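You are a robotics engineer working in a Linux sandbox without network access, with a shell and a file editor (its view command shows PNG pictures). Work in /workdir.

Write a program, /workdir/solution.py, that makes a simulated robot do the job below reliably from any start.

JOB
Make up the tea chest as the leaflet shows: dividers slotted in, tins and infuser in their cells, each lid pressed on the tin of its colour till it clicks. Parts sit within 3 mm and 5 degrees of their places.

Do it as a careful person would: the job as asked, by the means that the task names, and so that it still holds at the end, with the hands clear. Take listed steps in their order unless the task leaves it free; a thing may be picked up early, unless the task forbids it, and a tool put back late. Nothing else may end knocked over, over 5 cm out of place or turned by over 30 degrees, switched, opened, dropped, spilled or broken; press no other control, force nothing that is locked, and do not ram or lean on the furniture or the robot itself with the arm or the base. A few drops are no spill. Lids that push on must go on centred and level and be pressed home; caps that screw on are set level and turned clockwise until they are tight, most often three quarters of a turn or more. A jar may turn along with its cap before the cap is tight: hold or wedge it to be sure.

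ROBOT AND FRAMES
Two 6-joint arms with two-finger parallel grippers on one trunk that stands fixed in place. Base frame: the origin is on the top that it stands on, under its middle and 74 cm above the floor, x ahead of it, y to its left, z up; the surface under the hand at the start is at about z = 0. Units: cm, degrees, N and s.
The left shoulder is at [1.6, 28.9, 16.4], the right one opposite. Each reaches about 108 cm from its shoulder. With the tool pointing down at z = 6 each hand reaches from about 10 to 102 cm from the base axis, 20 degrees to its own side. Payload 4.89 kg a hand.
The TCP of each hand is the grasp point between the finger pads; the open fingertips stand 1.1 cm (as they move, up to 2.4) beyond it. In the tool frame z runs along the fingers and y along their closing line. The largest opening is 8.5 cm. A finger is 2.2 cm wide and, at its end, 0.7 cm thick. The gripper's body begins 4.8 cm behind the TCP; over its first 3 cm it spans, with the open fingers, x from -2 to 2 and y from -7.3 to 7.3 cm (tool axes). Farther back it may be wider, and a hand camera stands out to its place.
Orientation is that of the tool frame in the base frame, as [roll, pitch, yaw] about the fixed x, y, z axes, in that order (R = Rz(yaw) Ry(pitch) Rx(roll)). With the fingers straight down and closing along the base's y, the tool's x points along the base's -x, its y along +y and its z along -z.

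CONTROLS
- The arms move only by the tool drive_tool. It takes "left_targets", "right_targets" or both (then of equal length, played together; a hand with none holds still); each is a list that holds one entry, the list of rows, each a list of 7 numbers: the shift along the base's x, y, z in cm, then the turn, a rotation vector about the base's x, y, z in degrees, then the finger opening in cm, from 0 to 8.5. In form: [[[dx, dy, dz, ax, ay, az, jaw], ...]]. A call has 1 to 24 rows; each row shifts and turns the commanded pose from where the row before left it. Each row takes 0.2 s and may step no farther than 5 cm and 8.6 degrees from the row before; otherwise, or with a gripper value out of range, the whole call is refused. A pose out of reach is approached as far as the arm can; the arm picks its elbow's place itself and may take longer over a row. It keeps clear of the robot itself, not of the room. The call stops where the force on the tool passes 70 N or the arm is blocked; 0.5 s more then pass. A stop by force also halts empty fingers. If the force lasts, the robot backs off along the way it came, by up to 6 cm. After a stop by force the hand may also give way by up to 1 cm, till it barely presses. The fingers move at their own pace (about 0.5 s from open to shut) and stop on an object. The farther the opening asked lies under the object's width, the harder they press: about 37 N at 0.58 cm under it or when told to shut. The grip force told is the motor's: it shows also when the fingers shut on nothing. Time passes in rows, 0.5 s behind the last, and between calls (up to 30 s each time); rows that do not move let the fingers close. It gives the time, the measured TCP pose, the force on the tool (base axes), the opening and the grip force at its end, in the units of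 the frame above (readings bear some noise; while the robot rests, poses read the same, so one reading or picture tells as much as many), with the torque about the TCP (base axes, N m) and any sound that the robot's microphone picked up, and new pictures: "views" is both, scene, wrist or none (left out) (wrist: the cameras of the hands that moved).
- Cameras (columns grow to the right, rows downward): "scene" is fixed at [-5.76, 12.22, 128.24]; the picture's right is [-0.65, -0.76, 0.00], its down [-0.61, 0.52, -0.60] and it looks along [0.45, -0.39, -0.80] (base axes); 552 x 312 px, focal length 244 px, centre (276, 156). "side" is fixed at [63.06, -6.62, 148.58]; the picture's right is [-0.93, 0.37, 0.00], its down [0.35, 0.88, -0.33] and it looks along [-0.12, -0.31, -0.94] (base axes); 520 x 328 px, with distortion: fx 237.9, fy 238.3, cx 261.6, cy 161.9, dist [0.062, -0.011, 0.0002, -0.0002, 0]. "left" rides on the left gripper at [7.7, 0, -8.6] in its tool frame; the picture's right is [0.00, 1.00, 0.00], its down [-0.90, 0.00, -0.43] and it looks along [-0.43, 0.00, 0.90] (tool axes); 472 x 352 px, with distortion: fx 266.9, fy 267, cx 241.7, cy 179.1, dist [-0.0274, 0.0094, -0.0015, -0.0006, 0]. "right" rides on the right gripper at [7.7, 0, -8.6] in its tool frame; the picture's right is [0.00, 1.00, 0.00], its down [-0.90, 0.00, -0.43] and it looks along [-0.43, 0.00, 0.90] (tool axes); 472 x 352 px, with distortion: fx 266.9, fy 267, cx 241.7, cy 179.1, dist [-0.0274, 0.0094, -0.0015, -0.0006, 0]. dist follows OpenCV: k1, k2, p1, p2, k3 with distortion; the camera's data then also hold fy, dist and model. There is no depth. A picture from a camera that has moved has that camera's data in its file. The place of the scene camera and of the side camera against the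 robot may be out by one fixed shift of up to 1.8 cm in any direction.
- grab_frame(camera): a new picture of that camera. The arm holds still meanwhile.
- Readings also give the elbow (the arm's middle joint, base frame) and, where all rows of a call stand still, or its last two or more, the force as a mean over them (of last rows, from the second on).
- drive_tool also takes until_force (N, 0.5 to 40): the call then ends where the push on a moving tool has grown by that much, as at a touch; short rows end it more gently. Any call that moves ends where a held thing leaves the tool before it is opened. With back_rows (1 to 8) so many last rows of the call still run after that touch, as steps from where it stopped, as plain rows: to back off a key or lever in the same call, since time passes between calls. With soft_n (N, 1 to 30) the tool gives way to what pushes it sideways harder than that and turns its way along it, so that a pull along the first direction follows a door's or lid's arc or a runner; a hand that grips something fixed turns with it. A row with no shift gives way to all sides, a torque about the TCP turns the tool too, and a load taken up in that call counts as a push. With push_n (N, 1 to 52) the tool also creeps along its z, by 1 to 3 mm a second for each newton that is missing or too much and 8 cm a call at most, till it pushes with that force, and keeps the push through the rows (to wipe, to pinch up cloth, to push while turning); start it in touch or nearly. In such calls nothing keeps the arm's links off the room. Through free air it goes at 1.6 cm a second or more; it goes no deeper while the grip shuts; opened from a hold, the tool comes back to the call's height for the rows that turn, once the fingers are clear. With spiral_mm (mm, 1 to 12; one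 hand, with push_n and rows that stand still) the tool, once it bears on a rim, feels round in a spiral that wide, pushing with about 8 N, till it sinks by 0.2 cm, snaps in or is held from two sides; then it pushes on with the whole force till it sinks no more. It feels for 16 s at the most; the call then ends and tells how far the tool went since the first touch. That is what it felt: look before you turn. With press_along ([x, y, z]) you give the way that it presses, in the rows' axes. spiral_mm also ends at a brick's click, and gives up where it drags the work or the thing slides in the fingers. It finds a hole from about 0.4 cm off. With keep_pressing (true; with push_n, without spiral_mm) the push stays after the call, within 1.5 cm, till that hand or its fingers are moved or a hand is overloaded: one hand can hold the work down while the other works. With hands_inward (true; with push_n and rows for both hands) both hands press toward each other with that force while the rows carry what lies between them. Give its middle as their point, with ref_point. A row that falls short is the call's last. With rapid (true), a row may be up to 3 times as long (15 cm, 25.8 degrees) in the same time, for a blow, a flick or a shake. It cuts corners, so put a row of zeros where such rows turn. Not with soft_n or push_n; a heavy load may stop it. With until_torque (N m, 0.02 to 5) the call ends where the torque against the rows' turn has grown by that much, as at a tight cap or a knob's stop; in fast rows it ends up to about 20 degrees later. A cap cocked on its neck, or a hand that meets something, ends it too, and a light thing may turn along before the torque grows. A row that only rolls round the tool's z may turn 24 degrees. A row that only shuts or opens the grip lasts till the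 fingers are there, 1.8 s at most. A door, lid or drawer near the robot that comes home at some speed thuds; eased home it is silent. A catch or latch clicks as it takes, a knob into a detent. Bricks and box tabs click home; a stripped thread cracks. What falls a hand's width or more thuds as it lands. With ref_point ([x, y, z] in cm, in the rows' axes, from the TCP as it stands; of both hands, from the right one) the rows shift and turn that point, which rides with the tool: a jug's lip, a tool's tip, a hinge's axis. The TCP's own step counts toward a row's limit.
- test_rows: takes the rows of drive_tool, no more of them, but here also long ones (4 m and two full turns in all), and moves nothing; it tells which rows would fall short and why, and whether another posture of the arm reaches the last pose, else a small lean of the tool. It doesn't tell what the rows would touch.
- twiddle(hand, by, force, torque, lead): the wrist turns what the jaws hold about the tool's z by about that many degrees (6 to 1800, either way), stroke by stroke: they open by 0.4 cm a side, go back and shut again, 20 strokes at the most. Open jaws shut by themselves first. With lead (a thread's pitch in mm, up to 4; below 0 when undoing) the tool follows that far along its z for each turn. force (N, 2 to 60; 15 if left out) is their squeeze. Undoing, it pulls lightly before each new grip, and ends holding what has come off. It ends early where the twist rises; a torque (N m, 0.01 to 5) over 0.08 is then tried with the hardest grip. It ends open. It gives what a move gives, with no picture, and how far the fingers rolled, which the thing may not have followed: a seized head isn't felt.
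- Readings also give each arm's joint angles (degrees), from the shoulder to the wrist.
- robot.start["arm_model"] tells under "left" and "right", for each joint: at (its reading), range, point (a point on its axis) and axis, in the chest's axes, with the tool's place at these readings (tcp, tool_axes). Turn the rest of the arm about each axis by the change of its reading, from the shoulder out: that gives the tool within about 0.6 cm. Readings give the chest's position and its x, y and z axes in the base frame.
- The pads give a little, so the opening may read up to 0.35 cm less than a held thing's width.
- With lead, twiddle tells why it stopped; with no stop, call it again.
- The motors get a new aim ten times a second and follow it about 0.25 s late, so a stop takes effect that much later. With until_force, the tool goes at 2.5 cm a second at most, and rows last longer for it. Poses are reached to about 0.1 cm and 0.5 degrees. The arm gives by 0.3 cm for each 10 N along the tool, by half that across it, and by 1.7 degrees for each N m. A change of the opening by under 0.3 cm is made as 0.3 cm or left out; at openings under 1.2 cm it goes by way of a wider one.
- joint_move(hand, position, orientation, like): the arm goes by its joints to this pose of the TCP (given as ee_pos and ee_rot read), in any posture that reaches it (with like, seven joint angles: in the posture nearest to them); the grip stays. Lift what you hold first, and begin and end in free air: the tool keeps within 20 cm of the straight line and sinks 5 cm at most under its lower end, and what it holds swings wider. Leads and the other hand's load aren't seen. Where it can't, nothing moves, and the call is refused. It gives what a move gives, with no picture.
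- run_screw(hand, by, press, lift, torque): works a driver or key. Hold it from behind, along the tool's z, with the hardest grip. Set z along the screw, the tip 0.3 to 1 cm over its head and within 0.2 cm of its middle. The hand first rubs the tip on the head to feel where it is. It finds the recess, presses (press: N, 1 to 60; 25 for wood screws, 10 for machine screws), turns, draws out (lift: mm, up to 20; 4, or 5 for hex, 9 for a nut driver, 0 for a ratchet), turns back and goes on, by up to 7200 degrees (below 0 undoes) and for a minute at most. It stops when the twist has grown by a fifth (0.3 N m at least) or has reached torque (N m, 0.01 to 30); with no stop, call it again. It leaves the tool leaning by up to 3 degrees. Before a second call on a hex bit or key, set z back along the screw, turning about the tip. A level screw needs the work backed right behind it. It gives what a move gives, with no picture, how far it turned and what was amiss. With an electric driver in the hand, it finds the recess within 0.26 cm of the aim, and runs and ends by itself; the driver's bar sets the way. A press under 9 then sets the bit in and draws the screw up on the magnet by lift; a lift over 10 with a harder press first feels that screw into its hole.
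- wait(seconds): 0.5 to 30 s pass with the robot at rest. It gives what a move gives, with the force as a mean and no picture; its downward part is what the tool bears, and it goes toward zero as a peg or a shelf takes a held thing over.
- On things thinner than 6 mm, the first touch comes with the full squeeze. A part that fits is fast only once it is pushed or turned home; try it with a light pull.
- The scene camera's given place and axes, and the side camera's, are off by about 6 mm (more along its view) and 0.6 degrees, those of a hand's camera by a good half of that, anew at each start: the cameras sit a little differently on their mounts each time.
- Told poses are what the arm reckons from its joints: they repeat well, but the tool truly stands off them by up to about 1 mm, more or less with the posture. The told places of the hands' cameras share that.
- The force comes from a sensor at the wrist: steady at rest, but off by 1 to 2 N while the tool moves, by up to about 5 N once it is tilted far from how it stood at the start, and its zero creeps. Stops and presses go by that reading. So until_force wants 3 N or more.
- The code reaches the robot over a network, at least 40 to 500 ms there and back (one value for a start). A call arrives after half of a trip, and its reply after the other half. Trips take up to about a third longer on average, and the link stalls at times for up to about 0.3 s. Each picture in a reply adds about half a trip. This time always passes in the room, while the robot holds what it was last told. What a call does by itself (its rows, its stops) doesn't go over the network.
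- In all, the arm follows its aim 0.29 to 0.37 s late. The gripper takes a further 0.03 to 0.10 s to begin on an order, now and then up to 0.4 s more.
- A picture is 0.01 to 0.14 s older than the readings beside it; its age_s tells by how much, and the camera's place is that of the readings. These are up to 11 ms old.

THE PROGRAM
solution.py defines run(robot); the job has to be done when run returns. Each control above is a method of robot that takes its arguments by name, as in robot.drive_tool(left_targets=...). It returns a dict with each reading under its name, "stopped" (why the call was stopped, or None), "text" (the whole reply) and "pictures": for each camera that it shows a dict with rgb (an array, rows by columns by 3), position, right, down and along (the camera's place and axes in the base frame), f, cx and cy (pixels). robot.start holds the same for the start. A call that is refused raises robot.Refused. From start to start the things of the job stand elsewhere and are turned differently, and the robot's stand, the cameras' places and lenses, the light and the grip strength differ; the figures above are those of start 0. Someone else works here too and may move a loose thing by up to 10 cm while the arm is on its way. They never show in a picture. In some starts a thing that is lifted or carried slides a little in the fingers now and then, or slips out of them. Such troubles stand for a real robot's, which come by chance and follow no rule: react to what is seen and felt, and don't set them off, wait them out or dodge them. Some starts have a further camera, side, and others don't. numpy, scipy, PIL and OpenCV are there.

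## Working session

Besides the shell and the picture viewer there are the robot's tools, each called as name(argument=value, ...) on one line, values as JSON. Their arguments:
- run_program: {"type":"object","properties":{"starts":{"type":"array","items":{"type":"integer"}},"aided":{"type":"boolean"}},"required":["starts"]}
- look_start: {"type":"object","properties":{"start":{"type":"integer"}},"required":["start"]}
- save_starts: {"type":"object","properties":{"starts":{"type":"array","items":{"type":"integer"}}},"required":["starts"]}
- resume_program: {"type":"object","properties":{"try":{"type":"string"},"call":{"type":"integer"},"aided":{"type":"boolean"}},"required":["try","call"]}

Start 0 reads:
clock: 0.0
left_ee_pos: [64.24, 8.3, 27.25]
left_ee_rot: [-180.0, 0.0, -180.0]
left_wrist_force: [0.0, 0.0, 0.0]
left_moment: [0.0, 0.0, 0.0]
left_gripper_width: 8.52
left_grasp_force: 0.1
left_joint angles: [18.6, 23.4, 0.0, 72.3, 95.8, 90.0, 18.6]
left_elbow: [21.79, 36.0, 55.38]
right_ee_pos: [49.43, -37.07, 32.4]
right_ee_rot: [-180.0, 0.0, -180.0]
right_wrist_force: [0.0, 0.0, 0.0]
right_moment: [0.0, 0.0, 0.0]
right_gripper_width: 8.52
right_grasp_force: 0.1
right_joint angles: [-11.4, -10.2, 0.0, 102.5, 92.3, 90.0, -11.4]
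right_elbow: [-1.3, -39.79, 58.19]
chest position: [-0.01, -0.0, 16.4]
chest axes: [[1.0, 0.0, 0.0], [0.0, 1.0, 0.0], [0.0, 0.0, 1.0]]
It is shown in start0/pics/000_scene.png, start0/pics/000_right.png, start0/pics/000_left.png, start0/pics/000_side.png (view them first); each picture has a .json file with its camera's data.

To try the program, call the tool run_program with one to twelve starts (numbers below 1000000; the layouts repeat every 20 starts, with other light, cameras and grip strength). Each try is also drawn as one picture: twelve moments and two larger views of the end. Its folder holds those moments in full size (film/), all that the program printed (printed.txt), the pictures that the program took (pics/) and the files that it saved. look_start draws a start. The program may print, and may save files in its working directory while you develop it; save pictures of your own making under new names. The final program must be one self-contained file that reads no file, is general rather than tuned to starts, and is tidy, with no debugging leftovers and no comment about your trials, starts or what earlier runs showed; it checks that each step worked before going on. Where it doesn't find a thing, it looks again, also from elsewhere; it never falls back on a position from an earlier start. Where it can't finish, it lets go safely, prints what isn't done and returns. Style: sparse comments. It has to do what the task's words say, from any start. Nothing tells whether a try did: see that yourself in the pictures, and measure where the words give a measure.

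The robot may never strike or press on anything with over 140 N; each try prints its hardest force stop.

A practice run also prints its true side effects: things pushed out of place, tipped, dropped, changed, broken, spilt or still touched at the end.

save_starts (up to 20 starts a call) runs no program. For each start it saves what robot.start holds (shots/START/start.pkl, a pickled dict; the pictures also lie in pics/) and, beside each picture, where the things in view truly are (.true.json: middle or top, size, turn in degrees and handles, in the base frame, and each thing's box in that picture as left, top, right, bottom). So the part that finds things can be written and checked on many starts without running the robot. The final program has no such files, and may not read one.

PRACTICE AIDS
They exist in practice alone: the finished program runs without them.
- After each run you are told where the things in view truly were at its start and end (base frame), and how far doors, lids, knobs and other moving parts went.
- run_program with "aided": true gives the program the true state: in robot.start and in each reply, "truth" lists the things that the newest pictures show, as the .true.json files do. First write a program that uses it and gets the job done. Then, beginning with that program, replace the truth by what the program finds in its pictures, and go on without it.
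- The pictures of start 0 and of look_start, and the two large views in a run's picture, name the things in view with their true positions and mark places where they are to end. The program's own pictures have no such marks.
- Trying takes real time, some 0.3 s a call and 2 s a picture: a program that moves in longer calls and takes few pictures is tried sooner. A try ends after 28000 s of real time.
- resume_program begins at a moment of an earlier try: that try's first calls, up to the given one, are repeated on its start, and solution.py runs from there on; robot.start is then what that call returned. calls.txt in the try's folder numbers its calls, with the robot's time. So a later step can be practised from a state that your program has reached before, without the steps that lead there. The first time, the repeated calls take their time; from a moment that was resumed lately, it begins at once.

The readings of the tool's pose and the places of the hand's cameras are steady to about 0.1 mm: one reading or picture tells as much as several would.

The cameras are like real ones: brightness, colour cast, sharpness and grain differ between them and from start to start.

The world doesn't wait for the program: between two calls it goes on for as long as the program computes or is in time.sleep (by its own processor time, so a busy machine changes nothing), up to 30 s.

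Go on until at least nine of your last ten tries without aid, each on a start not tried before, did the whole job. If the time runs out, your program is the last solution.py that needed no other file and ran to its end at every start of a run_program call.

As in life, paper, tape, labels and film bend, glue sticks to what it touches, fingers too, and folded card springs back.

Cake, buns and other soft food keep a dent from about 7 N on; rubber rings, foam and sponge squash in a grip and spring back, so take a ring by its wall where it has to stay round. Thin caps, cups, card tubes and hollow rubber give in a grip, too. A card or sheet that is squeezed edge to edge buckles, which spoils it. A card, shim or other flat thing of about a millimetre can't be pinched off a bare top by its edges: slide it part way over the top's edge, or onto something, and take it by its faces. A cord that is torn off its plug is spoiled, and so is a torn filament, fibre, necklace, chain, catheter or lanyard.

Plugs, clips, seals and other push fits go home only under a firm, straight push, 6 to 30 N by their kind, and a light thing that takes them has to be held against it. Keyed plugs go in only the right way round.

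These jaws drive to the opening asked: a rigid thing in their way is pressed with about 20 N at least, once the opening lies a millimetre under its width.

```bash
cd /workdir; ls -laR . | head -50; for f in start0/pics/*.json; do echo $f; cat $f; echo; done; nproc; free -g; python3 -V; pip list 2>/dev/null
```

```text
.:
total 16
drwxr-xr-x  4 agent agent 4096 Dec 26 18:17 .
drwxr-xr-x 22 root  root  4096 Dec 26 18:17 ..
drwxr-xr-x  2 agent agent 4096 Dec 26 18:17 pics
drwxr-xr-x  3 agent agent 4096 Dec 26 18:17 start0

./pics:
total 8
drwxr-xr-x 2 agent agent 4096 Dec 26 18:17 .
drwxr-xr-x 4 agent agent 4096 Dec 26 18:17 ..

./start0:
total 12
drwxr-xr-x 3 agent agent 4096 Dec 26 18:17 .
drwxr-xr-x 4 agent agent 4096 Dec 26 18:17 ..
drwxr-xr-x 2 agent agent 4096 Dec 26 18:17 pics

./start0/pics:
total 1004
drwxr-xr-x 2 agent agent   4096 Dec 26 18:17 .
drwxr-xr-x 3 agent agent   4096 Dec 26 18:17 ..
-rw-r--r-- 1 agent agent    272 Jan  1  1970 000_left.json
-rw-r--r-- 1 agent agent 221745 Jan  1  1970 000_left.png
-rw-r--r-- 1 agent agent    273 Jan  1  1970 000_right.json
-rw-r--r-- 1 agent agent 223767 Jan  1  1970 000_right.png
-rw-r--r-- 1 agent agent    197 Jan  1  1970 000_scene.json
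-rw-r--r-- 1 agent agent 286449 Jan  1  1970 000_scene.png
-rw-r--r-- 1 agent agent    273 Jan  1  1970 000_side.json
-rw-r--r-- 1 agent agent 263566 Jan  1  1970 000_side.png
start0/pics/000_left.json
{"position": [56.57, 8.29, 35.9], "right": [-0.0004, 1.0, -0.0017], "down": [0.9022, 0.0011, 0.4313], "along": [0.4313, -0.0013, -0.9022], "f": 266.9, "cx": 241.7, "cy": 179.1, "fy": 267.0, "dist": [-0.0274, 0.0094, -0.0015, -0.0006, 0], "model": "radial", "age_s": 0.024}
start0/pics/000_right.json
{"position": [41.64, -37.16, 41.06], "right": [-0.0001, 1.0, -0.0009], "down": [0.903, 0.0004, 0.4298], "along": [0.4298, -0.0007, -0.903], "f": 266.9, "cx": 241.7, "cy": 179.1, "fy": 267.0, "dist": [-0.0274, 0.0094, -0.0015, -0.0006, 0], "model": "radial", "age_s": 0.016}
start0/pics/000_scene.json
{"position": [-5.76, 12.22, 128.24], "right": [-0.6502, -0.7598, 0.0], "down": [-0.6085, 0.5208, -0.5988], "along": [0.4549, -0.3893, -0.8009], "f": 244.5, "cx": 276.0, "cy": 156.0, "age_s": 0.035}
start0/pics/000_side.json
{"position": [63.06, -6.62, 148.58], "right": [-0.9271, 0.3749, 0.0], "down": [0.3539, 0.8752, -0.3298], "along": [-0.1236, -0.3057, -0.9441], "f": 237.9, "cx": 261.6, "cy": 161.9, "fy": 238.3, "dist": [0.062, -0.011, 0.0002, -0.0002, 0], "model": "radial", "age_s": 0.021}
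2
               total        used        free      shared  buff/cache   available
Mem:               3           0           3           0           0           3
Swap:              0           0           0
Python 3.13.15
```

View /workdir/start0/pics/000_scene.png

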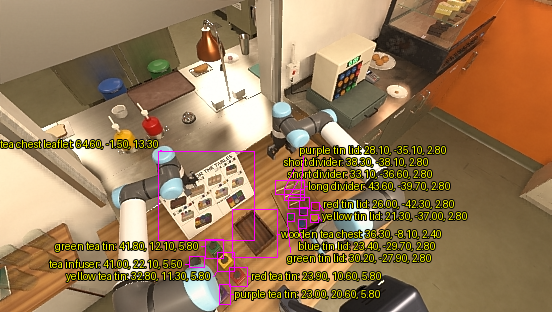

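View /workdir/start0/pics/000_right.png

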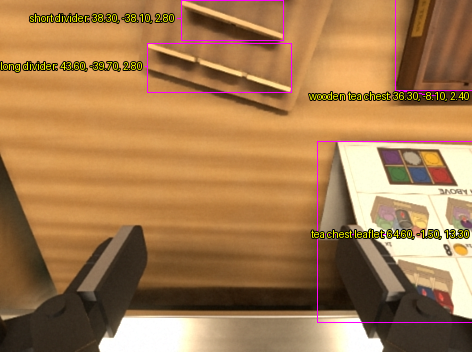

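View /workdir/start0/pics/000_left.png

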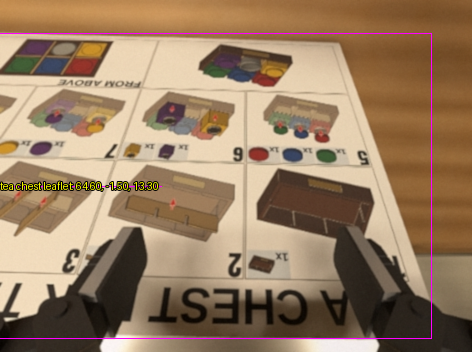

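View /workdir/start0/pics/000_side.png

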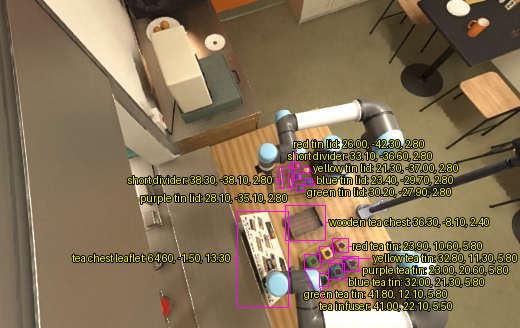

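save_starts(starts=[0,1,2,3,4,5,6,7,8,9,10,11,12,13,14,15,16,17,18,19])

```text
shots/0: start.pkl, pics/000_scene.true.json, pics/000_right.true.json, pics/000_left.true.json, pics/000_side.true.json
shots/1: start.pkl, pics/000_scene.true.json, pics/000_right.true.json, pics/000_left.true.json, pics/000_side.true.json
shots/2: start.pkl, pics/000_scene.true.json, pics/000_right.true.json, pics/000_left.true.json, pics/000_side.true.json
shots/3: start.pkl, pics/000_scene.true.json, pics/000_right.true.json, pics/000_left.true.json, pics/000_side.true.json
shots/4: start.pkl, pics/000_scene.true.json, pics/000_right.true.json, pics/000_left.true.json, pics/000_side.true.json
shots/5: start.pkl, pics/000_scene.true.json, pics/000_right.true.json, pics/000_left.true.json, pics/000_side.true.json
shots/6: start.pkl, pics/000_scene.true.json, pics/000_right.true.json, pics/000_left.true.json, pics/000_side.true.json
shots/7: start.pkl, pics/000_scene.true.json, pics/000_right.true.json, pics/000_left.true.json, pics/000_side.true.json
shots/8: start.pkl, pics/000_scene.true.json, pics/000_right.true.json, pics/000_left.true.json, pics/000_side.true.json
shots/9: start.pkl, pics/000_scene.true.json, pics/000_right.true.json, pics/000_left.true.json, pics/000_side.true.json
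shots/10: start.pkl, pics/000_scene.true.json, pics/000_right.true.json, pics/000_left.true.json, pics/000_side.true.json
shots/11: start.pkl, pics/000_scene.true.json, pics/000_right.true.json, pics/000_left.true.json, pics/000_side.true.json
shots/12: start.pkl, pics/000_scene.true.json, pics/000_right.true.json, pics/000_left.true.json, pics/000_side.true.json
shots/13: start.pkl, pics/000_scene.true.json, pics/000_right.true.json, pics/000_left.true.json, pics/000_side.true.json
shots/14: start.pkl, pics/000_scene.true.json, pics/000_right.true.json, pics/000_left.true.json, pics/000_side.true.json
shots/15: start.pkl, pics/000_scene.true.json, pics/000_right.true.json, pics/000_left.true.json, pics/000_side.true.json
shots/16: start.pkl, pics/000_scene.true.json, pics/000_right.true.json, pics/000_left.true.json, pics/000_side.true.json
shots/17: start.pkl, pics/000_scene.true.json, pics/000_right.true.json, pics/000_left.true.json, pics/000_side.true.json
shots/18: start.pkl, pics/000_scene.true.json, pics/000_right.true.json, pics/000_left.true.json, pics/000_side.true.json
shots/19: start.pkl, pics/000_scene.true.json, pics/000_right.true.json, pics/000_left.true.json, pics/000_side.true.json
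```

```bash
cd /workdir; python3 -c "
import numpy, scipy, cv2, PIL; print(numpy.__version__, scipy.__version__, cv2.__version__, PIL.__version__)
try:
    import matplotlib; print(matplotlib.__version__)
except Exception as e: print(e)
"; which gcc g++ cc; df -h /workdir
```

```text
2.3.5 1.16.1 4.12.0 12.3.0
No module named 'matplotlib'
Filesystem      Size  Used Avail Use% Mounted on
/dev/vda        252G  1.4G   80G   2% /which: no gcc in (/usr/local/sbin:/usr/local/bin:/usr/sbin:/usr/bin:/sbin:/bin)
which: no g++ in (/usr/local/sbin:/usr/local/bin:/usr/sbin:/usr/bin:/sbin:/bin)
which: no cc in (/usr/local/sbin:/usr/local/bin:/usr/sbin:/usr/bin:/sbin:/bin)
```

```bash
cd /workdir; ls shots/0 shots/0/pics; cat shots/0/pics/000_scene.true.json; echo; python3 -c "
import pickle
d=pickle.load(open('shots/0/start.pkl','rb'))
for k,v in d.items():
    if k=='pictures':
        for c,p in v.items(): print(c,{a:(b.shape if hasattr(b,'shape') else b) for a,b in p.items()})
    else: print(k,':',v)
"
```

```text
shots/0:
pics
start.pkl

shots/0/pics:
000_left.json
000_left.png
000_left.true.json
000_right.json
000_right.png
000_right.true.json
000_scene.json
000_scene.png
000_scene.true.json
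000_side.json
000_side.png
000_side.true.json
{"time_s": 0.0, "things": [{"name": "wooden tea chest", "centre": [36.3, -8.1, 2.4], "size": [19.6, 13.5, 4.8], "yaw": 0.0, "tilt": 0, "foot_top_z": [0.0, 4.8], "box": [232, 209, 277, 257]}, {"name": "long divider", "centre": [43.6, -39.7, 2.8], "size": [18.4, 0.5, 4.0], "yaw": -106.0, "tilt": 0, "foot_top_z": [0.8, 4.8], "box": [275, 180, 304, 194]}, {"name": "short divider", "centre": [33.1, -36.6, 2.8], "size": [12.4, 0.5, 4.0], "yaw": -106.0, "tilt": 0, "foot_top_z": [0.8, 4.8], "box": [288, 197, 309, 208]}, {"name": "short divider", "centre": [38.3, -38.1, 2.8], "size": [12.4, 0.5, 4.0], "yaw": -106.0, "tilt": 0, "foot_top_z": [0.8, 4.8], "box": [284, 189, 304, 200]}, {"name": "red tea tin", "centre": [23.9, 10.6, 5.8], "size": [5.3, 5.3, 7.5], "yaw": -85.0, "tilt": 0, "foot_top_z": [2.0, 9.5], "box": [229, 267, 247, 286]}, {"name": "blue tea tin", "centre": [32.0, 21.3, 5.8], "size": [5.3, 5.3, 7.5], "yaw": -85.0, "tilt": 0, "foot_top_z": [2.0, 9.5]}, {"name": "green tea tin", "centre": [41.8, 12.1, 5.8], "size": [5.3, 5.3, 7.5], "yaw": -85.0, "tilt": 0, "foot_top_z": [2.0, 9.5], "box": [205, 239, 223, 258]}, {"name": "yellow tea tin", "centre": [32.8, 11.3, 5.8], "size": [5.3, 5.3, 7.5], "yaw": -85.0, "tilt": 0, "foot_top_z": [2.0, 9.5], "box": [217, 252, 234, 271]}, {"name": "purple tea tin", "centre": [23.0, 20.6, 5.8], "size": [5.3, 5.3, 7.5], "yaw": -85.0, "tilt": 0, "foot_top_z": [2.0, 9.5], "box": [219, 284, 230, 304]}, {"name": "tea infuser", "centre": [41.0, 22.1, 5.5], "size": [5.3, 5.3, 7.0], "yaw": -85.0, "tilt": 0, "foot_top_z": [2.0, 9.0], "box": [189, 256, 204, 267]}, {"name": "red tin lid", "centre": [26.0, -42.3, 2.8], "size": [4.1, 4.1, 1.5], "yaw": -106.0, "tilt": 0, "foot_top_z": [2.0, 3.5], "box": [311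, 202, 319, 210]}, {"name": "blue tin lid", "centre": [23.4, -29.7, 2.8], "size": [4.1, 4.1, 1.5], "yaw": -106.0, "tilt": 0, "foot_top_z": [2.0, 3.5], "box": [298, 219, 306, 228]}, {"name": "green tin lid", "centre": [30.2, -27.9, 2.8], "size": [4.1, 4.1, 1.5], "yaw": -106.0, "tilt": 0, "foot_top_z": [2.0, 3.5], "box": [287, 213, 294, 221]}, {"name": "yellow tin lid", "centre": [21.3, -37.0, 2.8], "size": [4.1, 4.1, 1.5], "yaw": -106.0, "tilt": 0, "foot_top_z": [2.0, 3.5], "box": [310, 214, 318, 222]}, {"name": "purple tin lid", "centre": [28.1, -35.1, 2.8], "size": [4.1, 4.1, 1.5], "yaw": -106.0, "tilt": 0, "foot_top_z": [2.0, 3.5], "box": [299, 207, 307, 215]}, {"name": "tea chest leaflet", "centre": [64.6, -1.5, 13.3], "size": [42.0, 19.3, 26.5], "yaw": -92.0, "tilt": 0, "foot_top_z": [0.0, 26.5], "box": [158, 151, 254, 240]}]}
stopped : None
text : clock: 0.0
left_ee_pos: [64.24, 8.3, 27.25]
left_ee_rot: [-180.0, 0.0, -180.0]
left_wrist_force: [0.0, 0.0, 0.0]
left_moment: [0.0, 0.0, 0.0]
left_gripper_width: 8.52
left_grasp_force: 0.1
left_joint angles: [18.6, 23.4, 0.0, 72.3, 95.8, 90.0, 18.6]
left_elbow: [21.79, 36.0, 55.38]
right_ee_pos: [49.43, -37.07, 32.4]
right_ee_rot: [-180.0, 0.0, -180.0]
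right_wrist_force: [0.0, 0.0, 0.0]
right_moment: [0.0, 0.0, 0.0]
right_gripper_width: 8.52
right_grasp_force: 0.1
right_joint angles: [-11.4, -10.2, 0.0, 102.5, 92.3, 90.0, -11.4]
right_elbow: [-1.3, -39.79, 58.19]
chest position: [-0.01, -0.0, 16.4]
chest axes: [[1.0, 0.0, 0.0], [0.0, 1.0, 0.0], [0.0, 0.0, 1.0]]
clock : 0.0
left_ee_pos : [64.24, 8.3, 27.25]
left_ee_rot : [-180.0, 0.0, -180.0]
left_wrist_force : [0.0, 0.0, 0.0]
left_moment : [0.0, 0.0, 0.0]
left_gripper_width : 8.52
left_grasp_force : 0.1
left_joint angles : [18.6, 23.4, 0.0, 72.3, 95.8, 90.0, 18.6]
left_elbow : [21.79, 36.0, 55.38]
right_ee_pos : [49.43, -37.07, 32.4]
right_ee_rot : [-180.0, 0.0, -180.0]
right_wrist_force : [0.0, 0.0, 0.0]
right_moment : [0.0, 0.0, 0.0]
right_gripper_width : 8.52
right_grasp_force : 0.1
right_joint angles : [-11.4, -10.2, 0.0, 102.5, 92.3, 90.0, -11.4]
right_elbow : [-1.3, -39.79, 58.19]
chest position : [-0.01, -0.0, 16.4]
chest axes : [[1.0, 0.0, 0.0], [0.0, 1.0, 0.0], [0.0, 0.0, 1.0]]
scene {'position': (3,), 'right': (3,), 'down': (3,), 'along': (3,), 'f': 244.5, 'cx': 276.0, 'cy': 156.0, 'age_s': 0.035, 'rgb': (312, 552, 3)}
right {'position': (3,), 'right': (3,), 'down': (3,), 'along': (3,), 'f': 266.9, 'cx': 241.7, 'cy': 179.1, 'fy': 267.0, 'dist': (5,), 'model': 'radial', 'age_s': 0.016, 'rgb': (352, 472, 3)}
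left {'position': (3,), 'right': (3,), 'down': (3,), 'along': (3,), 'f': 266.9, 'cx': 241.7, 'cy': 179.1, 'fy': 267.0, 'dist': (5,), 'model': 'radial', 'age_s': 0.024, 'rgb': (352, 472, 3)}
side {'position': (3,), 'right': (3,), 'down': (3,), 'along': (3,), 'f': 237.9, 'cx': 261.6, 'cy': 161.9, 'fy': 238.3, 'dist': (5,), 'model': 'radial', 'age_s': 0.021, 'rgb': (328, 520, 3)}
arm_model : {'left': {'at': [18.56, 23.44, 0.0, 72.34, 95.84, 89.97, 18.58], 'range': [[-170.0, 170.0], [-95.0, 112.0], [0.0, 0.0], [2.0, 164.0], [-66.0, 273.0], [-170.0, 170.0], [-175.0, 175.0]], 'point': [[6.0, 42.0, 0.0], [1.61, 28.92, 0.0], [1.61, 28.92, 0.0], [21.8, 35.95, 39.0], [58.78, 23.54, 35.05], [54.73, 11.5, 35.05], [64.22, 8.31, 25.06]], 'axis': [[0.0, 0.0, -1.0], [0.3184, 0.948, 0.0], [0.0, 0.0, 0.0], [0.3184, 0.948, 0.0], [-0.3184, -0.948, 0.0], [0.948, -0.3184, 0.0011], [-0.0009, 0.0008, 1.0]], 'slides': [False, False, False, False, False, False, False], 'tcp': [64.23, 8.3, 10.85], 'tool_axes': [[-1.0, -0.0004, -0.0009], [-0.0004, 1.0, -0.0008], [0.0009, -0.0008, -1.0]]}, 'right': {'at': [-11.38, -10.22, 0.0, 102.55, 92.29, 90.0, -11.39], 'range': [[-170.0, 170.0], [-95.0, 112.0], [0.0, 0.0], [2.0, 164.0], [-66.0, 273.0], [-170.0, 170.0], [-175.0, 175.0]], 'point': [[6.0, -42.0, 0.0], [8.72, -28.47, 0.0], [8.72, -28.47, 0.0], [-1.26, -39.83, 41.83], [37.14, -47.55, 40.24], [39.65, -35.1, 40.24], [49.45, -37.08, 30.23]], 'axis': [[0.0, 0.0, 1.0], [0.1973, 0.9803, 0.0], [0.0, 0.0, 0.0], [0.1973, 0.9803, 0.0], [-0.1973, -0.9803, 0.0], [-0.9803, 0.1973, 0.0007], [-0.0007, 0.0001, -1.0]], 'slides': [False, False, False, False, False, False, False], 'tcp': [49.44, -37.07, 16.03], 'tool_axes': [[-1.0, -0.0001, 0.0007], [-0.0001, 1.0, 0.0001], [-0.0007, 0.0001, -1.0]]}}
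```

```bash
cd /workdir; cat > show_layouts.py <<'E'
import pickle, json, glob
for s in range(20):
    d=pickle.load(open(f'shots/{s}/start.pkl','rb'))
    t=json.load(open(f'shots/{s}/pics/000_scene.true.json'))
    print('=== start',s,'L',d['left_ee_pos'],d['left_ee_rot'],'R',d['right_ee_pos'],d['right_ee_rot'],'chest',d['chest position'], {c:(p['rgb'].shape[:2],p['f']) for c,p in d['pictures'].items()})
    print('   scene cam',d['pictures']['scene']['position'], 'side', d['pictures']['side']['position'])
    for th in t['things']:
        print('   ',th['name'],th['centre'],th['size'],th['yaw'],th['foot_top_z'], '' if 'box' in th else 'NOBOX')
E
python3 show_layouts.py | head -190
```

```text
=== start 0 L [64.24, 8.3, 27.25] [-180.0, 0.0, -180.0] R [49.43, -37.07, 32.4] [-180.0, 0.0, -180.0] chest [-0.01, -0.0, 16.4] {'scene': ((312, 552), 244.5), 'right': ((352, 472), 266.9), 'left': ((352, 472), 266.9), 'side': ((328, 520), 237.9)}
   scene cam [ -5.76  12.22 128.24] side [ 63.06  -6.62 148.58]
    wooden tea chest [36.3, -8.1, 2.4] [19.6, 13.5, 4.8] 0.0 [0.0, 4.8] 
    long divider [43.6, -39.7, 2.8] [18.4, 0.5, 4.0] -106.0 [0.8, 4.8] 
    short divider [33.1, -36.6, 2.8] [12.4, 0.5, 4.0] -106.0 [0.8, 4.8] 
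    short divider [38.3, -38.1, 2.8] [12.4, 0.5, 4.0] -106.0 [0.8, 4.8] 
    red tea tin [23.9, 10.6, 5.8] [5.3, 5.3, 7.5] -85.0 [2.0, 9.5] 
    blue tea tin [32.0, 21.3, 5.8] [5.3, 5.3, 7.5] -85.0 [2.0, 9.5] NOBOX
    green tea tin [41.8, 12.1, 5.8] [5.3, 5.3, 7.5] -85.0 [2.0, 9.5] 
    yellow tea tin [32.8, 11.3, 5.8] [5.3, 5.3, 7.5] -85.0 [2.0, 9.5] 
    purple tea tin [23.0, 20.6, 5.8] [5.3, 5.3, 7.5] -85.0 [2.0, 9.5] 
    tea infuser [41.0, 22.1, 5.5] [5.3, 5.3, 7.0] -85.0 [2.0, 9.0] 
    red tin lid [26.0, -42.3, 2.8] [4.1, 4.1, 1.5] -106.0 [2.0, 3.5] 
    blue tin lid [23.4, -29.7, 2.8] [4.1, 4.1, 1.5] -106.0 [2.0, 3.5] 
    green tin lid [30.2, -27.9, 2.8] [4.1, 4.1, 1.5] -106.0 [2.0, 3.5] 
    yellow tin lid [21.3, -37.0, 2.8] [4.1, 4.1, 1.5] -106.0 [2.0, 3.5] 
    purple tin lid [28.1, -35.1, 2.8] [4.1, 4.1, 1.5] -106.0 [2.0, 3.5] 
    tea chest leaflet [64.6, -1.5, 13.3] [42.0, 19.3, 26.5] -92.0 [0.0, 26.5] 
=== start 1 L [56.13, 0.44, 31.82] [-180.0, 0.0, -180.0] R [41.36, -44.07, 28.33] [180.0, 0.0, -179.9] chest [0.01, -0.02, 16.4] {'scene': ((312, 552), 408.9), 'right': ((352, 472), 266.9), 'left': ((352, 472), 266.9), 'side': ((328, 520), 248.5)}
   scene cam [131.44   0.14 111.73] side [ -1.45  19.79 127.22]
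    wooden tea chest [32.5, -13.4, 2.4] [19.6, 13.5, 4.8] 17.0 [0.0, 4.8] 
    long divider [42.7, -38.6, 2.8] [18.4, 0.5, 4.0] -85.0 [0.8, 4.8] 
    short divider [31.7, -39.5, 2.8] [12.4, 0.5, 4.0] -85.0 [0.8, 4.8] 
    short divider [37.2, -39.0, 2.8] [12.4, 0.5, 4.0] -85.0 [0.8, 4.8] 
    red tea tin [23.2, 11.0, 5.8] [5.3, 5.3, 7.5] -109.0 [2.0, 9.5] 
    blue tea tin [34.9, 17.5, 5.8] [5.3, 5.3, 7.5] -109.0 [2.0, 9.5] 
    green tea tin [40.2, 5.2, 5.8] [5.3, 5.3, 7.5] -109.0 [2.0, 9.5] 
    yellow tea tin [31.7, 8.1, 5.8] [5.3, 5.3, 7.5] -109.0 [2.0, 9.5] 
    purple tea tin [26.4, 20.4, 5.8] [5.3, 5.3, 7.5] -109.0 [2.0, 9.5] 
    tea infuser [43.4, 14.7, 5.5] [5.3, 5.3, 7.0] -109.0 [2.0, 9.0] 
    red tin lid [27.1, -47.4, 2.8] [4.1, 4.1, 1.5] -85.0 [2.0, 3.5] 
    blue tin lid [20.2, -36.6, 2.8] [4.1, 4.1, 1.5] -85.0 [2.0, 3.5] 
    green tin lid [25.9, -32.4, 2.8] [4.1, 4.1, 1.5] -85.0 [2.0, 3.5] 
    yellow tin lid [20.8, -44.2, 2.8] [4.1, 4.1, 1.5] -85.0 [2.0, 3.5] 
    purple tin lid [26.5, -39.9, 2.8] [4.1, 4.1, 1.5] -85.0 [2.0, 3.5] 
    divider board [31.7, -39.5, 1.0] [22.0, 28.0, 2.0] -85.0 [0.0, 2.0] 
=== start 2 L [59.14, 25.62, 26.0] [-180.0, 0.0, 180.0] R [53.92, -15.5, 35.02] [179.8, 0.0, -179.9] chest [0.0, 0.01, 16.39] {'scene': ((312, 552), 390.5), 'right': ((352, 472), 266.9), 'left': ((352, 472), 266.9), 'side': ((328, 520), 437.4)}
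   scene cam [  16.04 -137.23  111.25] side [-86.05  97.37 100.69]
    wooden tea chest [33.4, 0.5, 2.4] [19.6, 13.5, 4.8] 94.0 [0.0, 4.8] 
    long divider [43.6, -24.0, 2.8] [18.4, 0.5, 4.0] -82.0 [0.8, 4.8] 
    short divider [32.7, -25.5, 2.8] [12.4, 0.5, 4.0] -82.0 [0.8, 4.8] 
    short divider [38.1, -24.8, 2.8] [12.4, 0.5, 4.0] -82.0 [0.8, 4.8] 
    red tea tin [24.5, 18.9, 5.8] [5.3, 5.3, 7.5] -85.0 [2.0, 9.5] 
    blue tea tin [32.6, 29.6, 5.8] [5.3, 5.3, 7.5] -85.0 [2.0, 9.5] 
    green tea tin [42.4, 20.5, 5.8] [5.3, 5.3, 7.5] -85.0 [2.0, 9.5] 
    yellow tea tin [33.5, 19.7, 5.8] [5.3, 5.3, 7.5] -85.0 [2.0, 9.5] 
    purple tea tin [23.6, 28.8, 5.8] [5.3, 5.3, 7.5] -85.0 [2.0, 9.5] 
    tea infuser [41.6, 30.4, 5.5] [5.3, 5.3, 7.0] -85.0 [2.0, 9.0] 
    red tin lid [28.6, -33.7, 2.8] [4.1, 4.1, 1.5] -82.0 [2.0, 3.5] 
    blue tin lid [21.0, -23.3, 2.8] [4.1, 4.1, 1.5] -82.0 [2.0, 3.5] 
    green tin lid [26.5, -18.8, 2.8] [4.1, 4.1, 1.5] -82.0 [2.0, 3.5] 
    yellow tin lid [22.1, -30.9, 2.8] [4.1, 4.1, 1.5] -82.0 [2.0, 3.5] 
    purple tin lid [27.5, -26.3, 2.8] [4.1, 4.1, 1.5] -82.0 [2.0, 3.5] 
    tea chest leaflet [64.6, -8.1, 13.3] [42.0, 19.3, 26.5] -92.0 [0.0, 26.5] 
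=== start 3 L [54.5, 25.34, 35.72] [-180.0, 0.0, -180.0] R [54.25, -14.33, 35.59] [-179.9, 0.0, -180.0] chest [-0.0, 0.01, 16.39] {'scene': ((312, 552), 393.6), 'right': ((352, 472), 266.9), 'left': ((352, 472), 266.9), 'side': ((328, 520), 286.4)}
   scene cam [ 1.0000e-01 -1.4304e+02  9.5210e+01] side [-16.72  27.31 121.76]
    wooden tea chest [35.0, 0.1, 2.4] [19.6, 13.5, 4.8] 127.0 [0.0, 4.8] 
    long divider [46.7, -26.9, 2.8] [18.4, 0.5, 4.0] -88.0 [0.8, 4.8] 
    short divider [35.7, -27.2, 2.8] [12.4, 0.5, 4.0] -88.0 [0.8, 4.8] 
    short divider [41.2, -27.1, 2.8] [12.4, 0.5, 4.0] -88.0 [0.8, 4.8] 
    red tea tin [25.0, 23.8, 5.8] [5.3, 5.3, 7.5] -86.0 [2.0, 9.5] 
    blue tea tin [33.3, 34.4, 5.8] [5.3, 5.3, 7.5] -86.0 [2.0, 9.5] 
    green tea tin [43.0, 25.0, 5.8] [5.3, 5.3, 7.5] -86.0 [2.0, 9.5] 
    yellow tea tin [34.0, 24.4, 5.8] [5.3, 5.3, 7.5] -86.0 [2.0, 9.5] 
    purple tea tin [24.3, 33.8, 5.8] [5.3, 5.3, 7.5] -86.0 [2.0, 9.5] 
    tea infuser [42.3, 35.0, 5.5] [5.3, 5.3, 7.0] -86.0 [2.0, 9.0] 
    red tin lid [30.8, -34.9, 2.8] [4.1, 4.1, 1.5] -88.0 [2.0, 3.5] 
    blue tin lid [24.4, -23.8, 2.8] [4.1, 4.1, 1.5] -88.0 [2.0, 3.5] 
    green tin lid [30.3, -19.9, 2.8] [4.1, 4.1, 1.5] -88.0 [2.0, 3.5] 
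    yellow tin lid [24.7, -31.4, 2.8] [4.1, 4.1, 1.5] -88.0 [2.0, 3.5] 
    purple tin lid [30.5, -27.4, 2.8] [4.1, 4.1, 1.5] -88.0 [2.0, 3.5] 
    tea chest leaflet [63.4, -6.3, 13.3] [42.0, 19.3, 26.5] -89.0 [0.0, 26.5] 
=== start 4 L [62.02, 37.99, 32.87] [-180.0, 0.0, 180.0] R [52.75, -19.06, 30.63] [-180.0, 0.0, 180.0] chest [-0.0, 0.0, 16.4] {'scene': ((312, 552), 428.6), 'right': ((352, 472), 266.9), 'left': ((352, 472), 266.9), 'side': ((328, 520), 237.4)}
   scene cam [   4.85 -172.96  120.68] side [  3.86  37.03 128.27]
    wooden tea chest [31.6, 0.2, 2.4] [19.6, 13.5, 4.8] -86.0 [0.0, 4.8] 
    long divider [43.3, -24.6, 2.8] [18.4, 0.5, 4.0] -93.0 [0.8, 4.8] 
    short divider [32.3, -24.1, 2.8] [12.4, 0.5, 4.0] -93.0 [0.8, 4.8] 
    short divider [37.8, -24.3, 2.8] [12.4, 0.5, 4.0] -93.0 [0.8, 4.8] 
    red tea tin [24.2, 25.4, 5.8] [5.3, 5.3, 7.5] -96.0 [2.0, 9.5] 
    blue tea tin [34.2, 34.4, 5.8] [5.3, 5.3, 7.5] -96.0 [2.0, 9.5] 
    green tea tin [42.1, 23.5, 5.8] [5.3, 5.3, 7.5] -96.0 [2.0, 9.5] 
    yellow tea tin [33.2, 24.4, 5.8] [5.3, 5.3, 7.5] -96.0 [2.0, 9.5] 
    purple tea tin [25.3, 35.3, 5.8] [5.3, 5.3, 7.5] -96.0 [2.0, 9.5] 
    tea infuser [43.2, 33.4, 5.5] [5.3, 5.3, 7.0] -96.0 [2.0, 9.0] 
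    red tin lid [26.8, -31.4, 2.8] [4.1, 4.1, 1.5] -93.0 [2.0, 3.5] 
    blue tin lid [21.3, -19.8, 2.8] [4.1, 4.1, 1.5] -93.0 [2.0, 3.5] 
    green tin lid [27.4, -16.4, 2.8] [4.1, 4.1, 1.5] -93.0 [2.0, 3.5] 
    yellow tin lid [20.9, -27.4, 2.8] [4.1, 4.1, 1.5] -93.0 [2.0, 3.5] 
    purple tin lid [27.1, -23.9, 2.8] [4.1, 4.1, 1.5] -93.0 [2.0, 3.5] 
    tea chest leaflet [62.6, -12.0, 13.3] [42.0, 19.3, 26.5] -103.0 [0.0, 26.5] 
=== start 5 L [63.72, 21.73, 29.56] [-180.0, 0.0, -180.0] R [63.99, -40.81, 32.82] [-179.9, 0.0, -179.9] chest [-0.0, 0.0, 16.39] {'scene': ((312, 552), 428.6), 'right': ((352, 472), 266.9), 'left': ((352, 472), 266.9), 'side': ((328, 520), 437.4)}
   scene cam [  20.58 -143.47  112.39] side [-118.43 -230.07  100.36]
    wooden tea chest [32.2, -7.0, 2.4] [19.6, 13.5, 4.8] 110.0 [0.0, 4.8] 
    long divider [43.0, -37.7, 2.8] [18.4, 0.5, 4.0] -100.0 [0.8, 4.8] 
    short divider [32.2, -35.8, 2.8] [12.4, 0.5, 4.0] -100.0 [0.8, 4.8] 
    short divider [37.6, -36.7, 2.8] [12.4, 0.5, 4.0] -100.0 [0.8, 4.8] 
    red tea tin [25.8, 15.8, 5.8] [5.3, 5.3, 7.5] -74.0 [2.0, 9.5] 
    blue tea tin [31.7, 27.9, 5.8] [5.3, 5.3, 7.5] -74.0 [2.0, 9.5] 
    green tea tin [43.1, 20.8, 5.8] [5.3, 5.3, 7.5] -74.0 [2.0, 9.5] 
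    yellow tea tin [34.5, 18.3, 5.8] [5.3, 5.3, 7.5] -74.0 [2.0, 9.5] 
    purple tea tin [23.0, 25.4, 5.8] [5.3, 5.3, 7.5] -74.0 [2.0, 9.5] 
    tea infuser [40.3, 30.4, 5.5] [5.3, 5.3, 7.0] -74.0 [2.0, 9.0] 
    red tin lid [25.8, -42.2, 2.8] [4.1, 4.1, 1.5] -100.0 [2.0, 3.5] 
    blue tin lid [21.8, -30.1, 2.8] [4.1, 4.1, 1.5] -100.0 [2.0, 3.5] 
    green tin lid [28.4, -27.5, 2.8] [4.1, 4.1, 1.5] -100.0 [2.0, 3.5] 
    yellow tin lid [20.5, -37.5, 2.8] [4.1, 4.1, 1.5] -100.0 [2.0, 3.5] 
    purple tin lid [27.1, -34.8, 2.8] [4.1, 4.1, 1.5] -100.0 [2.0, 3.5] 
    tea chest leaflet [66.3, -8.8, 13.3] [42.0, 19.3, 26.5] -92.0 [0.0, 26.5] 
=== start 6 L [60.5, 26.28, 35.05] [180.0, 0.1, -180.0] R [63.69, -23.47, 25.65] [180.0, 0.0, -180.0] chest [0.02, 0.01, 16.39] {'scene': ((312, 552), 370.2), 'right': ((352, 472), 266.9), 'left': ((352, 472), 266.9), 'side': ((328, 520), 437.4)}
   scene cam [   4.43 -139.52  104.43] side [ -82.1  -167.9   129.65]
    wooden tea chest [32.5, 1.3, 2.4] [19.6, 13.5, 4.8] 132.0 [0.0, 4.8] 
    long divider [47.0, -28.3, 2.8] [18.4, 0.5, 4.0] -91.0 [0.8, 4.8] 
    short divider [36.0, -28.1, 2.8] [12.4, 0.5, 4.0] -91.0 [0.8, 4.8] 
    short divider [41.5, -28.2, 2.8] [12.4, 0.5, 4.0] -91.0 [0.8, 4.8] 
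    red tea tin [26.3, 22.8, 5.8] [5.3, 5.3, 7.5] -83.0 [2.0, 9.5] 
    blue tea tin [34.0, 33.8, 5.8] [5.3, 5.3, 7.5] -83.0 [2.0, 9.5] 
    green tea tin [44.2, 25.0, 5.8] [5.3, 5.3, 7.5] -83.0 [2.0, 9.5] 
    yellow tea tin [35.2, 23.9, 5.8] [5.3, 5.3, 7.5] -83.0 [2.0, 9.5] 
    purple tea tin [25.1, 32.7, 5.8] [5.3, 5.3, 7.5] -83.0 [2.0, 9.5] 
    tea infuser [42.9, 35.0, 5.5] [5.3, 5.3, 7.0] -83.0 [2.0, 9.0] 
    red tin lid [30.7, -35.5, 2.8] [4.1, 4.1, 1.5] -91.0 [2.0, 3.5] 
    blue tin lid [24.9, -24.1, 2.8] [4.1, 4.1, 1.5] -91.0 [2.0, 3.5] 
    green tin lid [30.9, -20.5, 2.8] [4.1, 4.1, 1.5] -91.0 [2.0, 3.5] 
    yellow tin lid [24.7, -31.7, 2.8] [4.1, 4.1, 1.5] -91.0 [2.0, 3.5] 
    purple tin lid [30.8, -28.0, 2.8] [4.1, 4.1, 1.5] -91.0 [2.0, 3.5] 
    tea chest leaflet [65.6, -4.1, 13.3] [42.0, 19.3, 26.5] -92.0 [0.0, 26.5] 
=== start 7 L [53.04, 18.19, 31.95] [180.0, 0.0, 179.9] R [51.72, -21.78, 28.56] [179.9, 0.0, -180.0] chest [0.0, -0.0, 16.4] {'scene': ((312, 552), 398.8), 'right': ((352, 472), 266.9), 'left': ((352, 472), 266.9), 'side': ((328, 520), 435.3)}
   scene cam [  18.82 -149.19   97.36] side [15.38 85.42 47.48]
    wooden tea chest [31.5, 0.7, 2.4] [19.6, 13.5, 4.8] 41.0 [0.0, 4.8] 
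    long divider [44.4, -31.9, 2.8] [18.4, 0.5, 4.0] -105.0 [0.8, 4.8] 
    short divider [33.8, -29.0, 2.8] [12.4, 0.5, 4.0] -105.0 [0.8, 4.8] 
    short divider [39.1, -30.5, 2.8] [12.4, 0.5, 4.0] -105.0 [0.8, 4.8] 
    red tea tin [23.0, 20.2, 5.8] [5.3, 5.3, 7.5] -89.0 [2.0, 9.5] 
    blue tea tin [31.9, 30.3, 5.8] [5.3, 5.3, 7.5] -89.0 [2.0, 9.5] 
    green tea tin [41.0, 20.4, 5.8] [5.3, 5.3, 7.5] -89.0 [2.0, 9.5] 
    yellow tea tin [32.0, 20.3, 5.8] [5.3, 5.3, 7.5] -89.0 [2.0, 9.5] 
    purple tea tin [22.9, 30.2, 5.8] [5.3, 5.3, 7.5] -89.0 [2.0, 9.5] 
    tea infuser [40.9, 30.4, 5.5] [5.3, 5.3, 7.0] -89.0 [2.0, 9.0] 
    red tin lid [26.8, -35.0, 2.8] [4.1, 4.1, 1.5] -105.0 [2.0, 3.5] 
    blue tin lid [23.9, -22.5, 2.8] [4.1, 4.1, 1.5] -105.0 [2.0, 3.5] 
    green tin lid [30.7, -20.5, 2.8] [4.1, 4.1, 1.5] -105.0 [2.0, 3.5] 
    yellow tin lid [22.0, -29.8, 2.8] [4.1, 4.1, 1.5] -105.0 [2.0, 3.5] 
    purple tin lid [28.7, -27.7, 2.8] [4.1, 4.1, 1.5] -105.0 [2.0, 3.5] 
    tea chest leaflet [65.5, -0.6, 13.3] [42.0, 19.3, 26.5] -102.0 [0.0, 26.5] 
=== start 8 L [55.56, 7.38, 31.82] [-179.9, 0.0, 180.0] R [56.56, -41.76, 33.69] [-180.0, 0.0, -180.0] chest [0.01, 0.0, 16.4] {'scene': ((312, 552), 395.6), 'right': ((352, 472), 266.9), 'left': ((352, 472), 266.9), 'side': ((328, 520), 437.4)}
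   scene cam [   2.38 -143.31  112.25] side [ -65.95 -216.98   83.75]
    wooden tea chest [30.4, -11.9, 2.4] [19.6, 13.5, 4.8] 148.0 [0.0, 4.8] 
    long divider [43.2, -36.2, 2.8] [18.4, 0.5, 4.0] -86.0 [0.8, 4.8] 
    short divider [32.2, -37.0, 2.8] [12.4, 0.5, 4.0] -86.0 [0.8, 4.8] 
    short divider [37.7, -36.6, 2.8] [12.4, 0.5, 4.0] -86.0 [0.8, 4.8] 
    red tea tin [23.1, 16.2, 5.8] [5.3, 5.3, 7.5] -107.0 [2.0, 9.5] 
    blue tea tin [34.7, 23.1, 5.8] [5.3, 5.3, 7.5] -107.0 [2.0, 9.5] 
    green tea tin [40.3, 10.8, 5.8] [5.3, 5.3, 7.5] -107.0 [2.0, 9.5] 
    yellow tea tin [31.7, 13.5, 5.8] [5.3, 5.3, 7.5] -107.0 [2.0, 9.5] 
    purple tea tin [26.1, 25.8, 5.8] [5.3, 5.3, 7.5] -107.0 [2.0, 9.5] 
    tea infuser [43.3, 20.4, 5.5] [5.3, 5.3, 7.0] -107.0 [2.0, 9.0] 
    red tin lid [27.6, -44.9, 2.8] [4.1, 4.1, 1.5] -86.0 [2.0, 3.5] 
    blue tin lid [20.8, -34.0, 2.8] [4.1, 4.1, 1.5] -86.0 [2.0, 3.5] 
    green tin lid [26.5, -29.9, 2.8] [4.1, 4.1, 1.5] -86.0 [2.0, 3.5] 
    yellow tin lid [21.3, -41.6, 2.8] [4.1, 4.1, 1.5] -86.0 [2.0, 3.5] 
    purple tin lid [27.0, -37.4, 2.8] [4.1, 4.1, 1.5] -86.0 [2.0, 3.5] 
    tea chest leaflet [63.3, -10.3, 13.3] [42.0, 19.3, 26.5] -87.0 [0.0, 26.5] 
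=== start 9 L [51.6, 22.0, 34.25] [180.0, 0.0, 180.0] R [64.19, -21.97, 28.8] [-180.0, 0.0, 180.0] chest [0.0, 0.0, 16.39] {'scene': ((312, 552), 307.1), 'right': ((352, 472), 266.9), 'left': ((352, 472), 266.9), 'side': ((328, 520), 433.3)}
   scene cam [  36.02 -118.58  131.85] side [ -39.41 -165.5    92.66]
    wooden tea chest [38.3, 1.0, 2.4] [19.6, 13.5, 4.8] 110.0 [0.0, 4.8] 
    long divider [43.2, -28.8, 2.8] [18.4, 0.5, 4.0] -92.0 [0.8, 4.8] 
    short divider [32.2, -28.5, 2.8] [12.4, 0.5, 4.0] -92.0 [0.8, 4.8] 
    short divider [37.7, -28.6, 2.8] [12.4, 0.5, 4.0] -92.0 [0.8, 4.8] NOBOX
    red tea tin [24.6, 22.3, 5.8] [5.3, 5.3, 7.5] -78.0 [2.0, 9.5] 
    blue tea tin [31.3, 34.0, 5.8] [5.3, 5.3, 7.5] -78.0 [2.0, 9.5] 
    green tea tin [42.2, 26.2, 5.8] [5.3, 5.3, 7.5] -78.0 [2.0, 9.5] 
    yellow tea tin [33.4, 24.2, 5.8] [5.3, 5.3, 7.5] -78.0 [2.0, 9.5] 
    purple tea tin [22.5, 32.1, 5.8] [5.3, 5.3, 7.5] -78.0 [2.0, 9.5] 
    tea infuser [40.1, 35.9, 5.5] [5.3, 5.3, 7.0] -78.0 [2.0, 9.0] 
    red tin lid [26.8, -35.8, 2.8] [4.1, 4.1, 1.5] -92.0 [2.0, 3.5] 
    blue tin lid [21.2, -24.3, 2.8] [4.1, 4.1, 1.5] -92.0 [2.0, 3.5] 
    green tin lid [27.3, -20.8, 2.8] [4.1, 4.1, 1.5] -92.0 [2.0, 3.5] 
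    yellow tin lid [20.9, -31.9, 2.8] [4.1, 4.1, 1.5] -92.0 [2.0, 3.5] 
    purple tin lid [27.0, -28.3, 2.8] [4.1, 4.1, 1.5] -92.0 [2.0, 3.5] 
    tea chest leaflet [63.5, -10.2, 13.3] [42.0, 19.3, 26.5] -80.0 [0.0, 26.5] 
=== start 10 L [51.01, 23.47, 32.49] [-179.9, -0.1, -179.9] R [65.33, -26.57, 29.69] [-180.0, 0.0, -180.0] chest [-0.02, 0.01, 16.39] {'scene': ((312, 552), 428.6), 'right': ((352, 472), 266.9), 'left': ((352, 472), 266.9), 'side': ((328, 520), 437.4)}
   scene cam [   7.5  -176.09  118.58] side [ -62.57 -178.58  140.29]
    wooden tea chest [29.7, -5.5, 2.4] [19.6, 13.5, 4.8] 19.0 [0.0, 4.8] 
    long divider [44.5, -29.8, 2.8] [18.4, 0.5, 4.0] -90.0 [0.8, 4.8] 
    short divider [33.5, -29.8, 2.8] [12.4, 0.5, 4.0] -90.0 [0.8, 4.8] 
    short divider [39.0, -29.8, 2.8] [12.4, 0.5, 4.0] -90.0 [0.8, 4.8] 
    red tea tin [23.7, 21.4, 5.8] [5.3, 5.3, 7.5] -75.0 [2.0, 9.5] 
    blue tea tin [29.8, 33.3, 5.8] [5.3, 5.3, 7.5] -75.0 [2.0, 9.5] 
    green tea tin [41.1, 25.9, 5.8] [5.3, 5.3, 7.5] -75.0 [2.0, 9.5] 
    yellow tea tin [32.4, 23.6, 5.8] [5.3, 5.3, 7.5] -75.0 [2.0, 9.5] Traceback (most recent call last):
  File "/workdir/show_layouts.py", line 8, in <module>
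    print('   ',th['name'],th['centre'],th['size'],th['yaw'],th['foot_top_z'], '' if 'box' in th else 'NOBOX')
    ~~~~~^^^^^^^^^^^^^^^^^^^^^^^^^^^^^^^^^^^^^^^^^^^^^^^^^^^^^^^^^^^^^^^^^^^^^^^^^^^^^^^^^^^^^^^^^^^^^^^^^^^^^
BrokenPipeError: [Errno 32] Broken pipe
```

```bash
cd /workdir; cat > show_layouts.py <<'E'
import pickle, json, glob
for s in range(20):
    d=pickle.load(open(f'shots/{s}/start.pkl','rb'))
    th={}
    for c in ('scene','side','left','right'):
        for t in json.load(open(f'shots/{s}/pics/000_{c}.true.json'))['things']: th[t['name']]=t
    f=lambda n:(th[n]['centre'][:2],th[n]['yaw']) if n in th else None
    print(s,'chest',f('wooden tea chest'),'long',f('long divider'),'yel',f('yellow tea tin'),'leaf',f('tea chest leaflet'),[ (n,th[n]['centre'],th[n]['size']) for n in th if not any(k in n for k in ('tin','divider','chest','infuser')) or 'board' in n])
E
python3 show_layouts.py; mkdir -p v; python3 - <<'E'
import cv2, numpy as np
for cam in ('left','right'):
    ims=[cv2.imread(f'/workdir/shots/{s}/pics/000_{cam}.png') for s in range(20)]
    ims=[cv2.rotate(i,cv2.ROTATE_180) for i in ims]
    m=np.vstack([np.hstack(ims[r*4:r*4+4]) for r in range(5)])
    cv2.imwrite(f'/workdir/v/all_{cam}.png',m)
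ims=[cv2.imread(f'/workdir/shots/{s}/pics/000_scene.png') for s in range(20)]
cv2.imwrite(f'/workdir/v/all_scene.png',np.vstack([np.hstack(ims[r*4:r*4+4]) for r in range(5)]))
E
```

```text
0 chest ([36.3, -8.1], 0.0) long ([43.6, -39.7], -106.0) yel ([32.8, 11.3], -85.0) leaf ([64.6, -1.5], -92.0) []
1 chest ([32.5, -13.4], 17.0) long ([42.7, -38.6], -85.0) yel ([31.7, 8.1], -109.0) leaf None [('divider board', [31.7, -39.5, 1.0], [22.0, 28.0, 2.0])]
2 chest ([33.4, 0.5], 94.0) long ([43.6, -24.0], -82.0) yel ([33.5, 19.7], -85.0) leaf ([64.6, -8.1], -92.0) []
3 chest ([35.0, 0.1], 127.0) long ([46.7, -26.9], -88.0) yel ([34.0, 24.4], -86.0) leaf ([63.4, -6.3], -89.0) []
4 chest ([31.6, 0.2], -86.0) long ([43.3, -24.6], -93.0) yel ([33.2, 24.4], -96.0) leaf ([62.6, -12.0], -103.0) []
5 chest ([32.2, -7.0], 110.0) long ([43.0, -37.7], -100.0) yel ([34.5, 18.3], -74.0) leaf ([66.3, -8.8], -92.0) []
6 chest ([32.5, 1.3], 132.0) long ([47.0, -28.3], -91.0) yel ([35.2, 23.9], -83.0) leaf ([65.6, -4.1], -92.0) []
7 chest ([31.5, 0.7], 41.0) long ([44.4, -31.9], -105.0) yel ([32.0, 20.3], -89.0) leaf ([65.5, -0.6], -102.0) []
8 chest ([30.4, -11.9], 148.0) long ([43.2, -36.2], -86.0) yel ([31.7, 13.5], -107.0) leaf ([63.3, -10.3], -87.0) []
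9 chest ([38.3, 1.0], 110.0) long ([43.2, -28.8], -92.0) yel ([33.4, 24.2], -78.0) leaf ([63.5, -10.2], -80.0) []
10 chest ([29.7, -5.5], 19.0) long ([44.5, -29.8], -90.0) yel ([32.4, 23.6], -75.0) leaf ([62.4, 10.5], -85.0) []
11 chest ([33.4, -8.2], 173.0) long ([43.4, -33.8], -79.0) yel ([32.1, 14.6], -79.0) leaf ([58.9, 4.3], -88.0) []
12 chest ([32.1, -16.3], -163.0) long ([42.7, -38.9], -82.0) yel ([33.4, 13.8], -77.0) leaf None [('tea tin board', [32.3, 18.6, 1.0], [22.0, 28.0, 2.0])]
13 chest ([31.9, -3.7], 25.0) long ([46.3, -28.5], -93.0) yel ([30.2, 19.3], -107.0) leaf ([64.7, 7.6], -96.0) []
14 chest ([33.6, -8.4], -172.0) long ([43.2, -43.6], -110.0) yel ([34.5, 13.3], -94.0) leaf ([65.7, -6.5], -78.0) []
15 chest ([27.0, -0.5], -18.0) long ([37.9, -24.6], -82.0) yel ([27.2, 21.7], -101.0) leaf ([55.8, 1.3], -90.0) []
16 chest ([29.9, -0.9], -16.0) long ([45.7, -26.4], -93.0) yel ([33.8, 20.7], -92.0) leaf ([62.4, -10.0], -89.0) []
17 chest ([32.7, -3.0], -6.0) long ([43.9, -29.9], -87.0) yel ([30.9, 17.9], -99.0) leaf ([65.8, -5.3], -83.0) []
18 chest ([34.6, -5.2], 31.0) long ([44.0, -30.5], -91.0) yel ([34.3, 20.7], -82.0) leaf ([64.6, -10.7], -87.0) []
19 chest ([34.8, -2.8], -158.0) long ([42.2, -34.2], -77.0) yel ([35.0, 18.5], -90.0) leaf None [('tea tin board', [35.0, 23.5, 1.0], [22.0, 28.0, 2.0])]
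```

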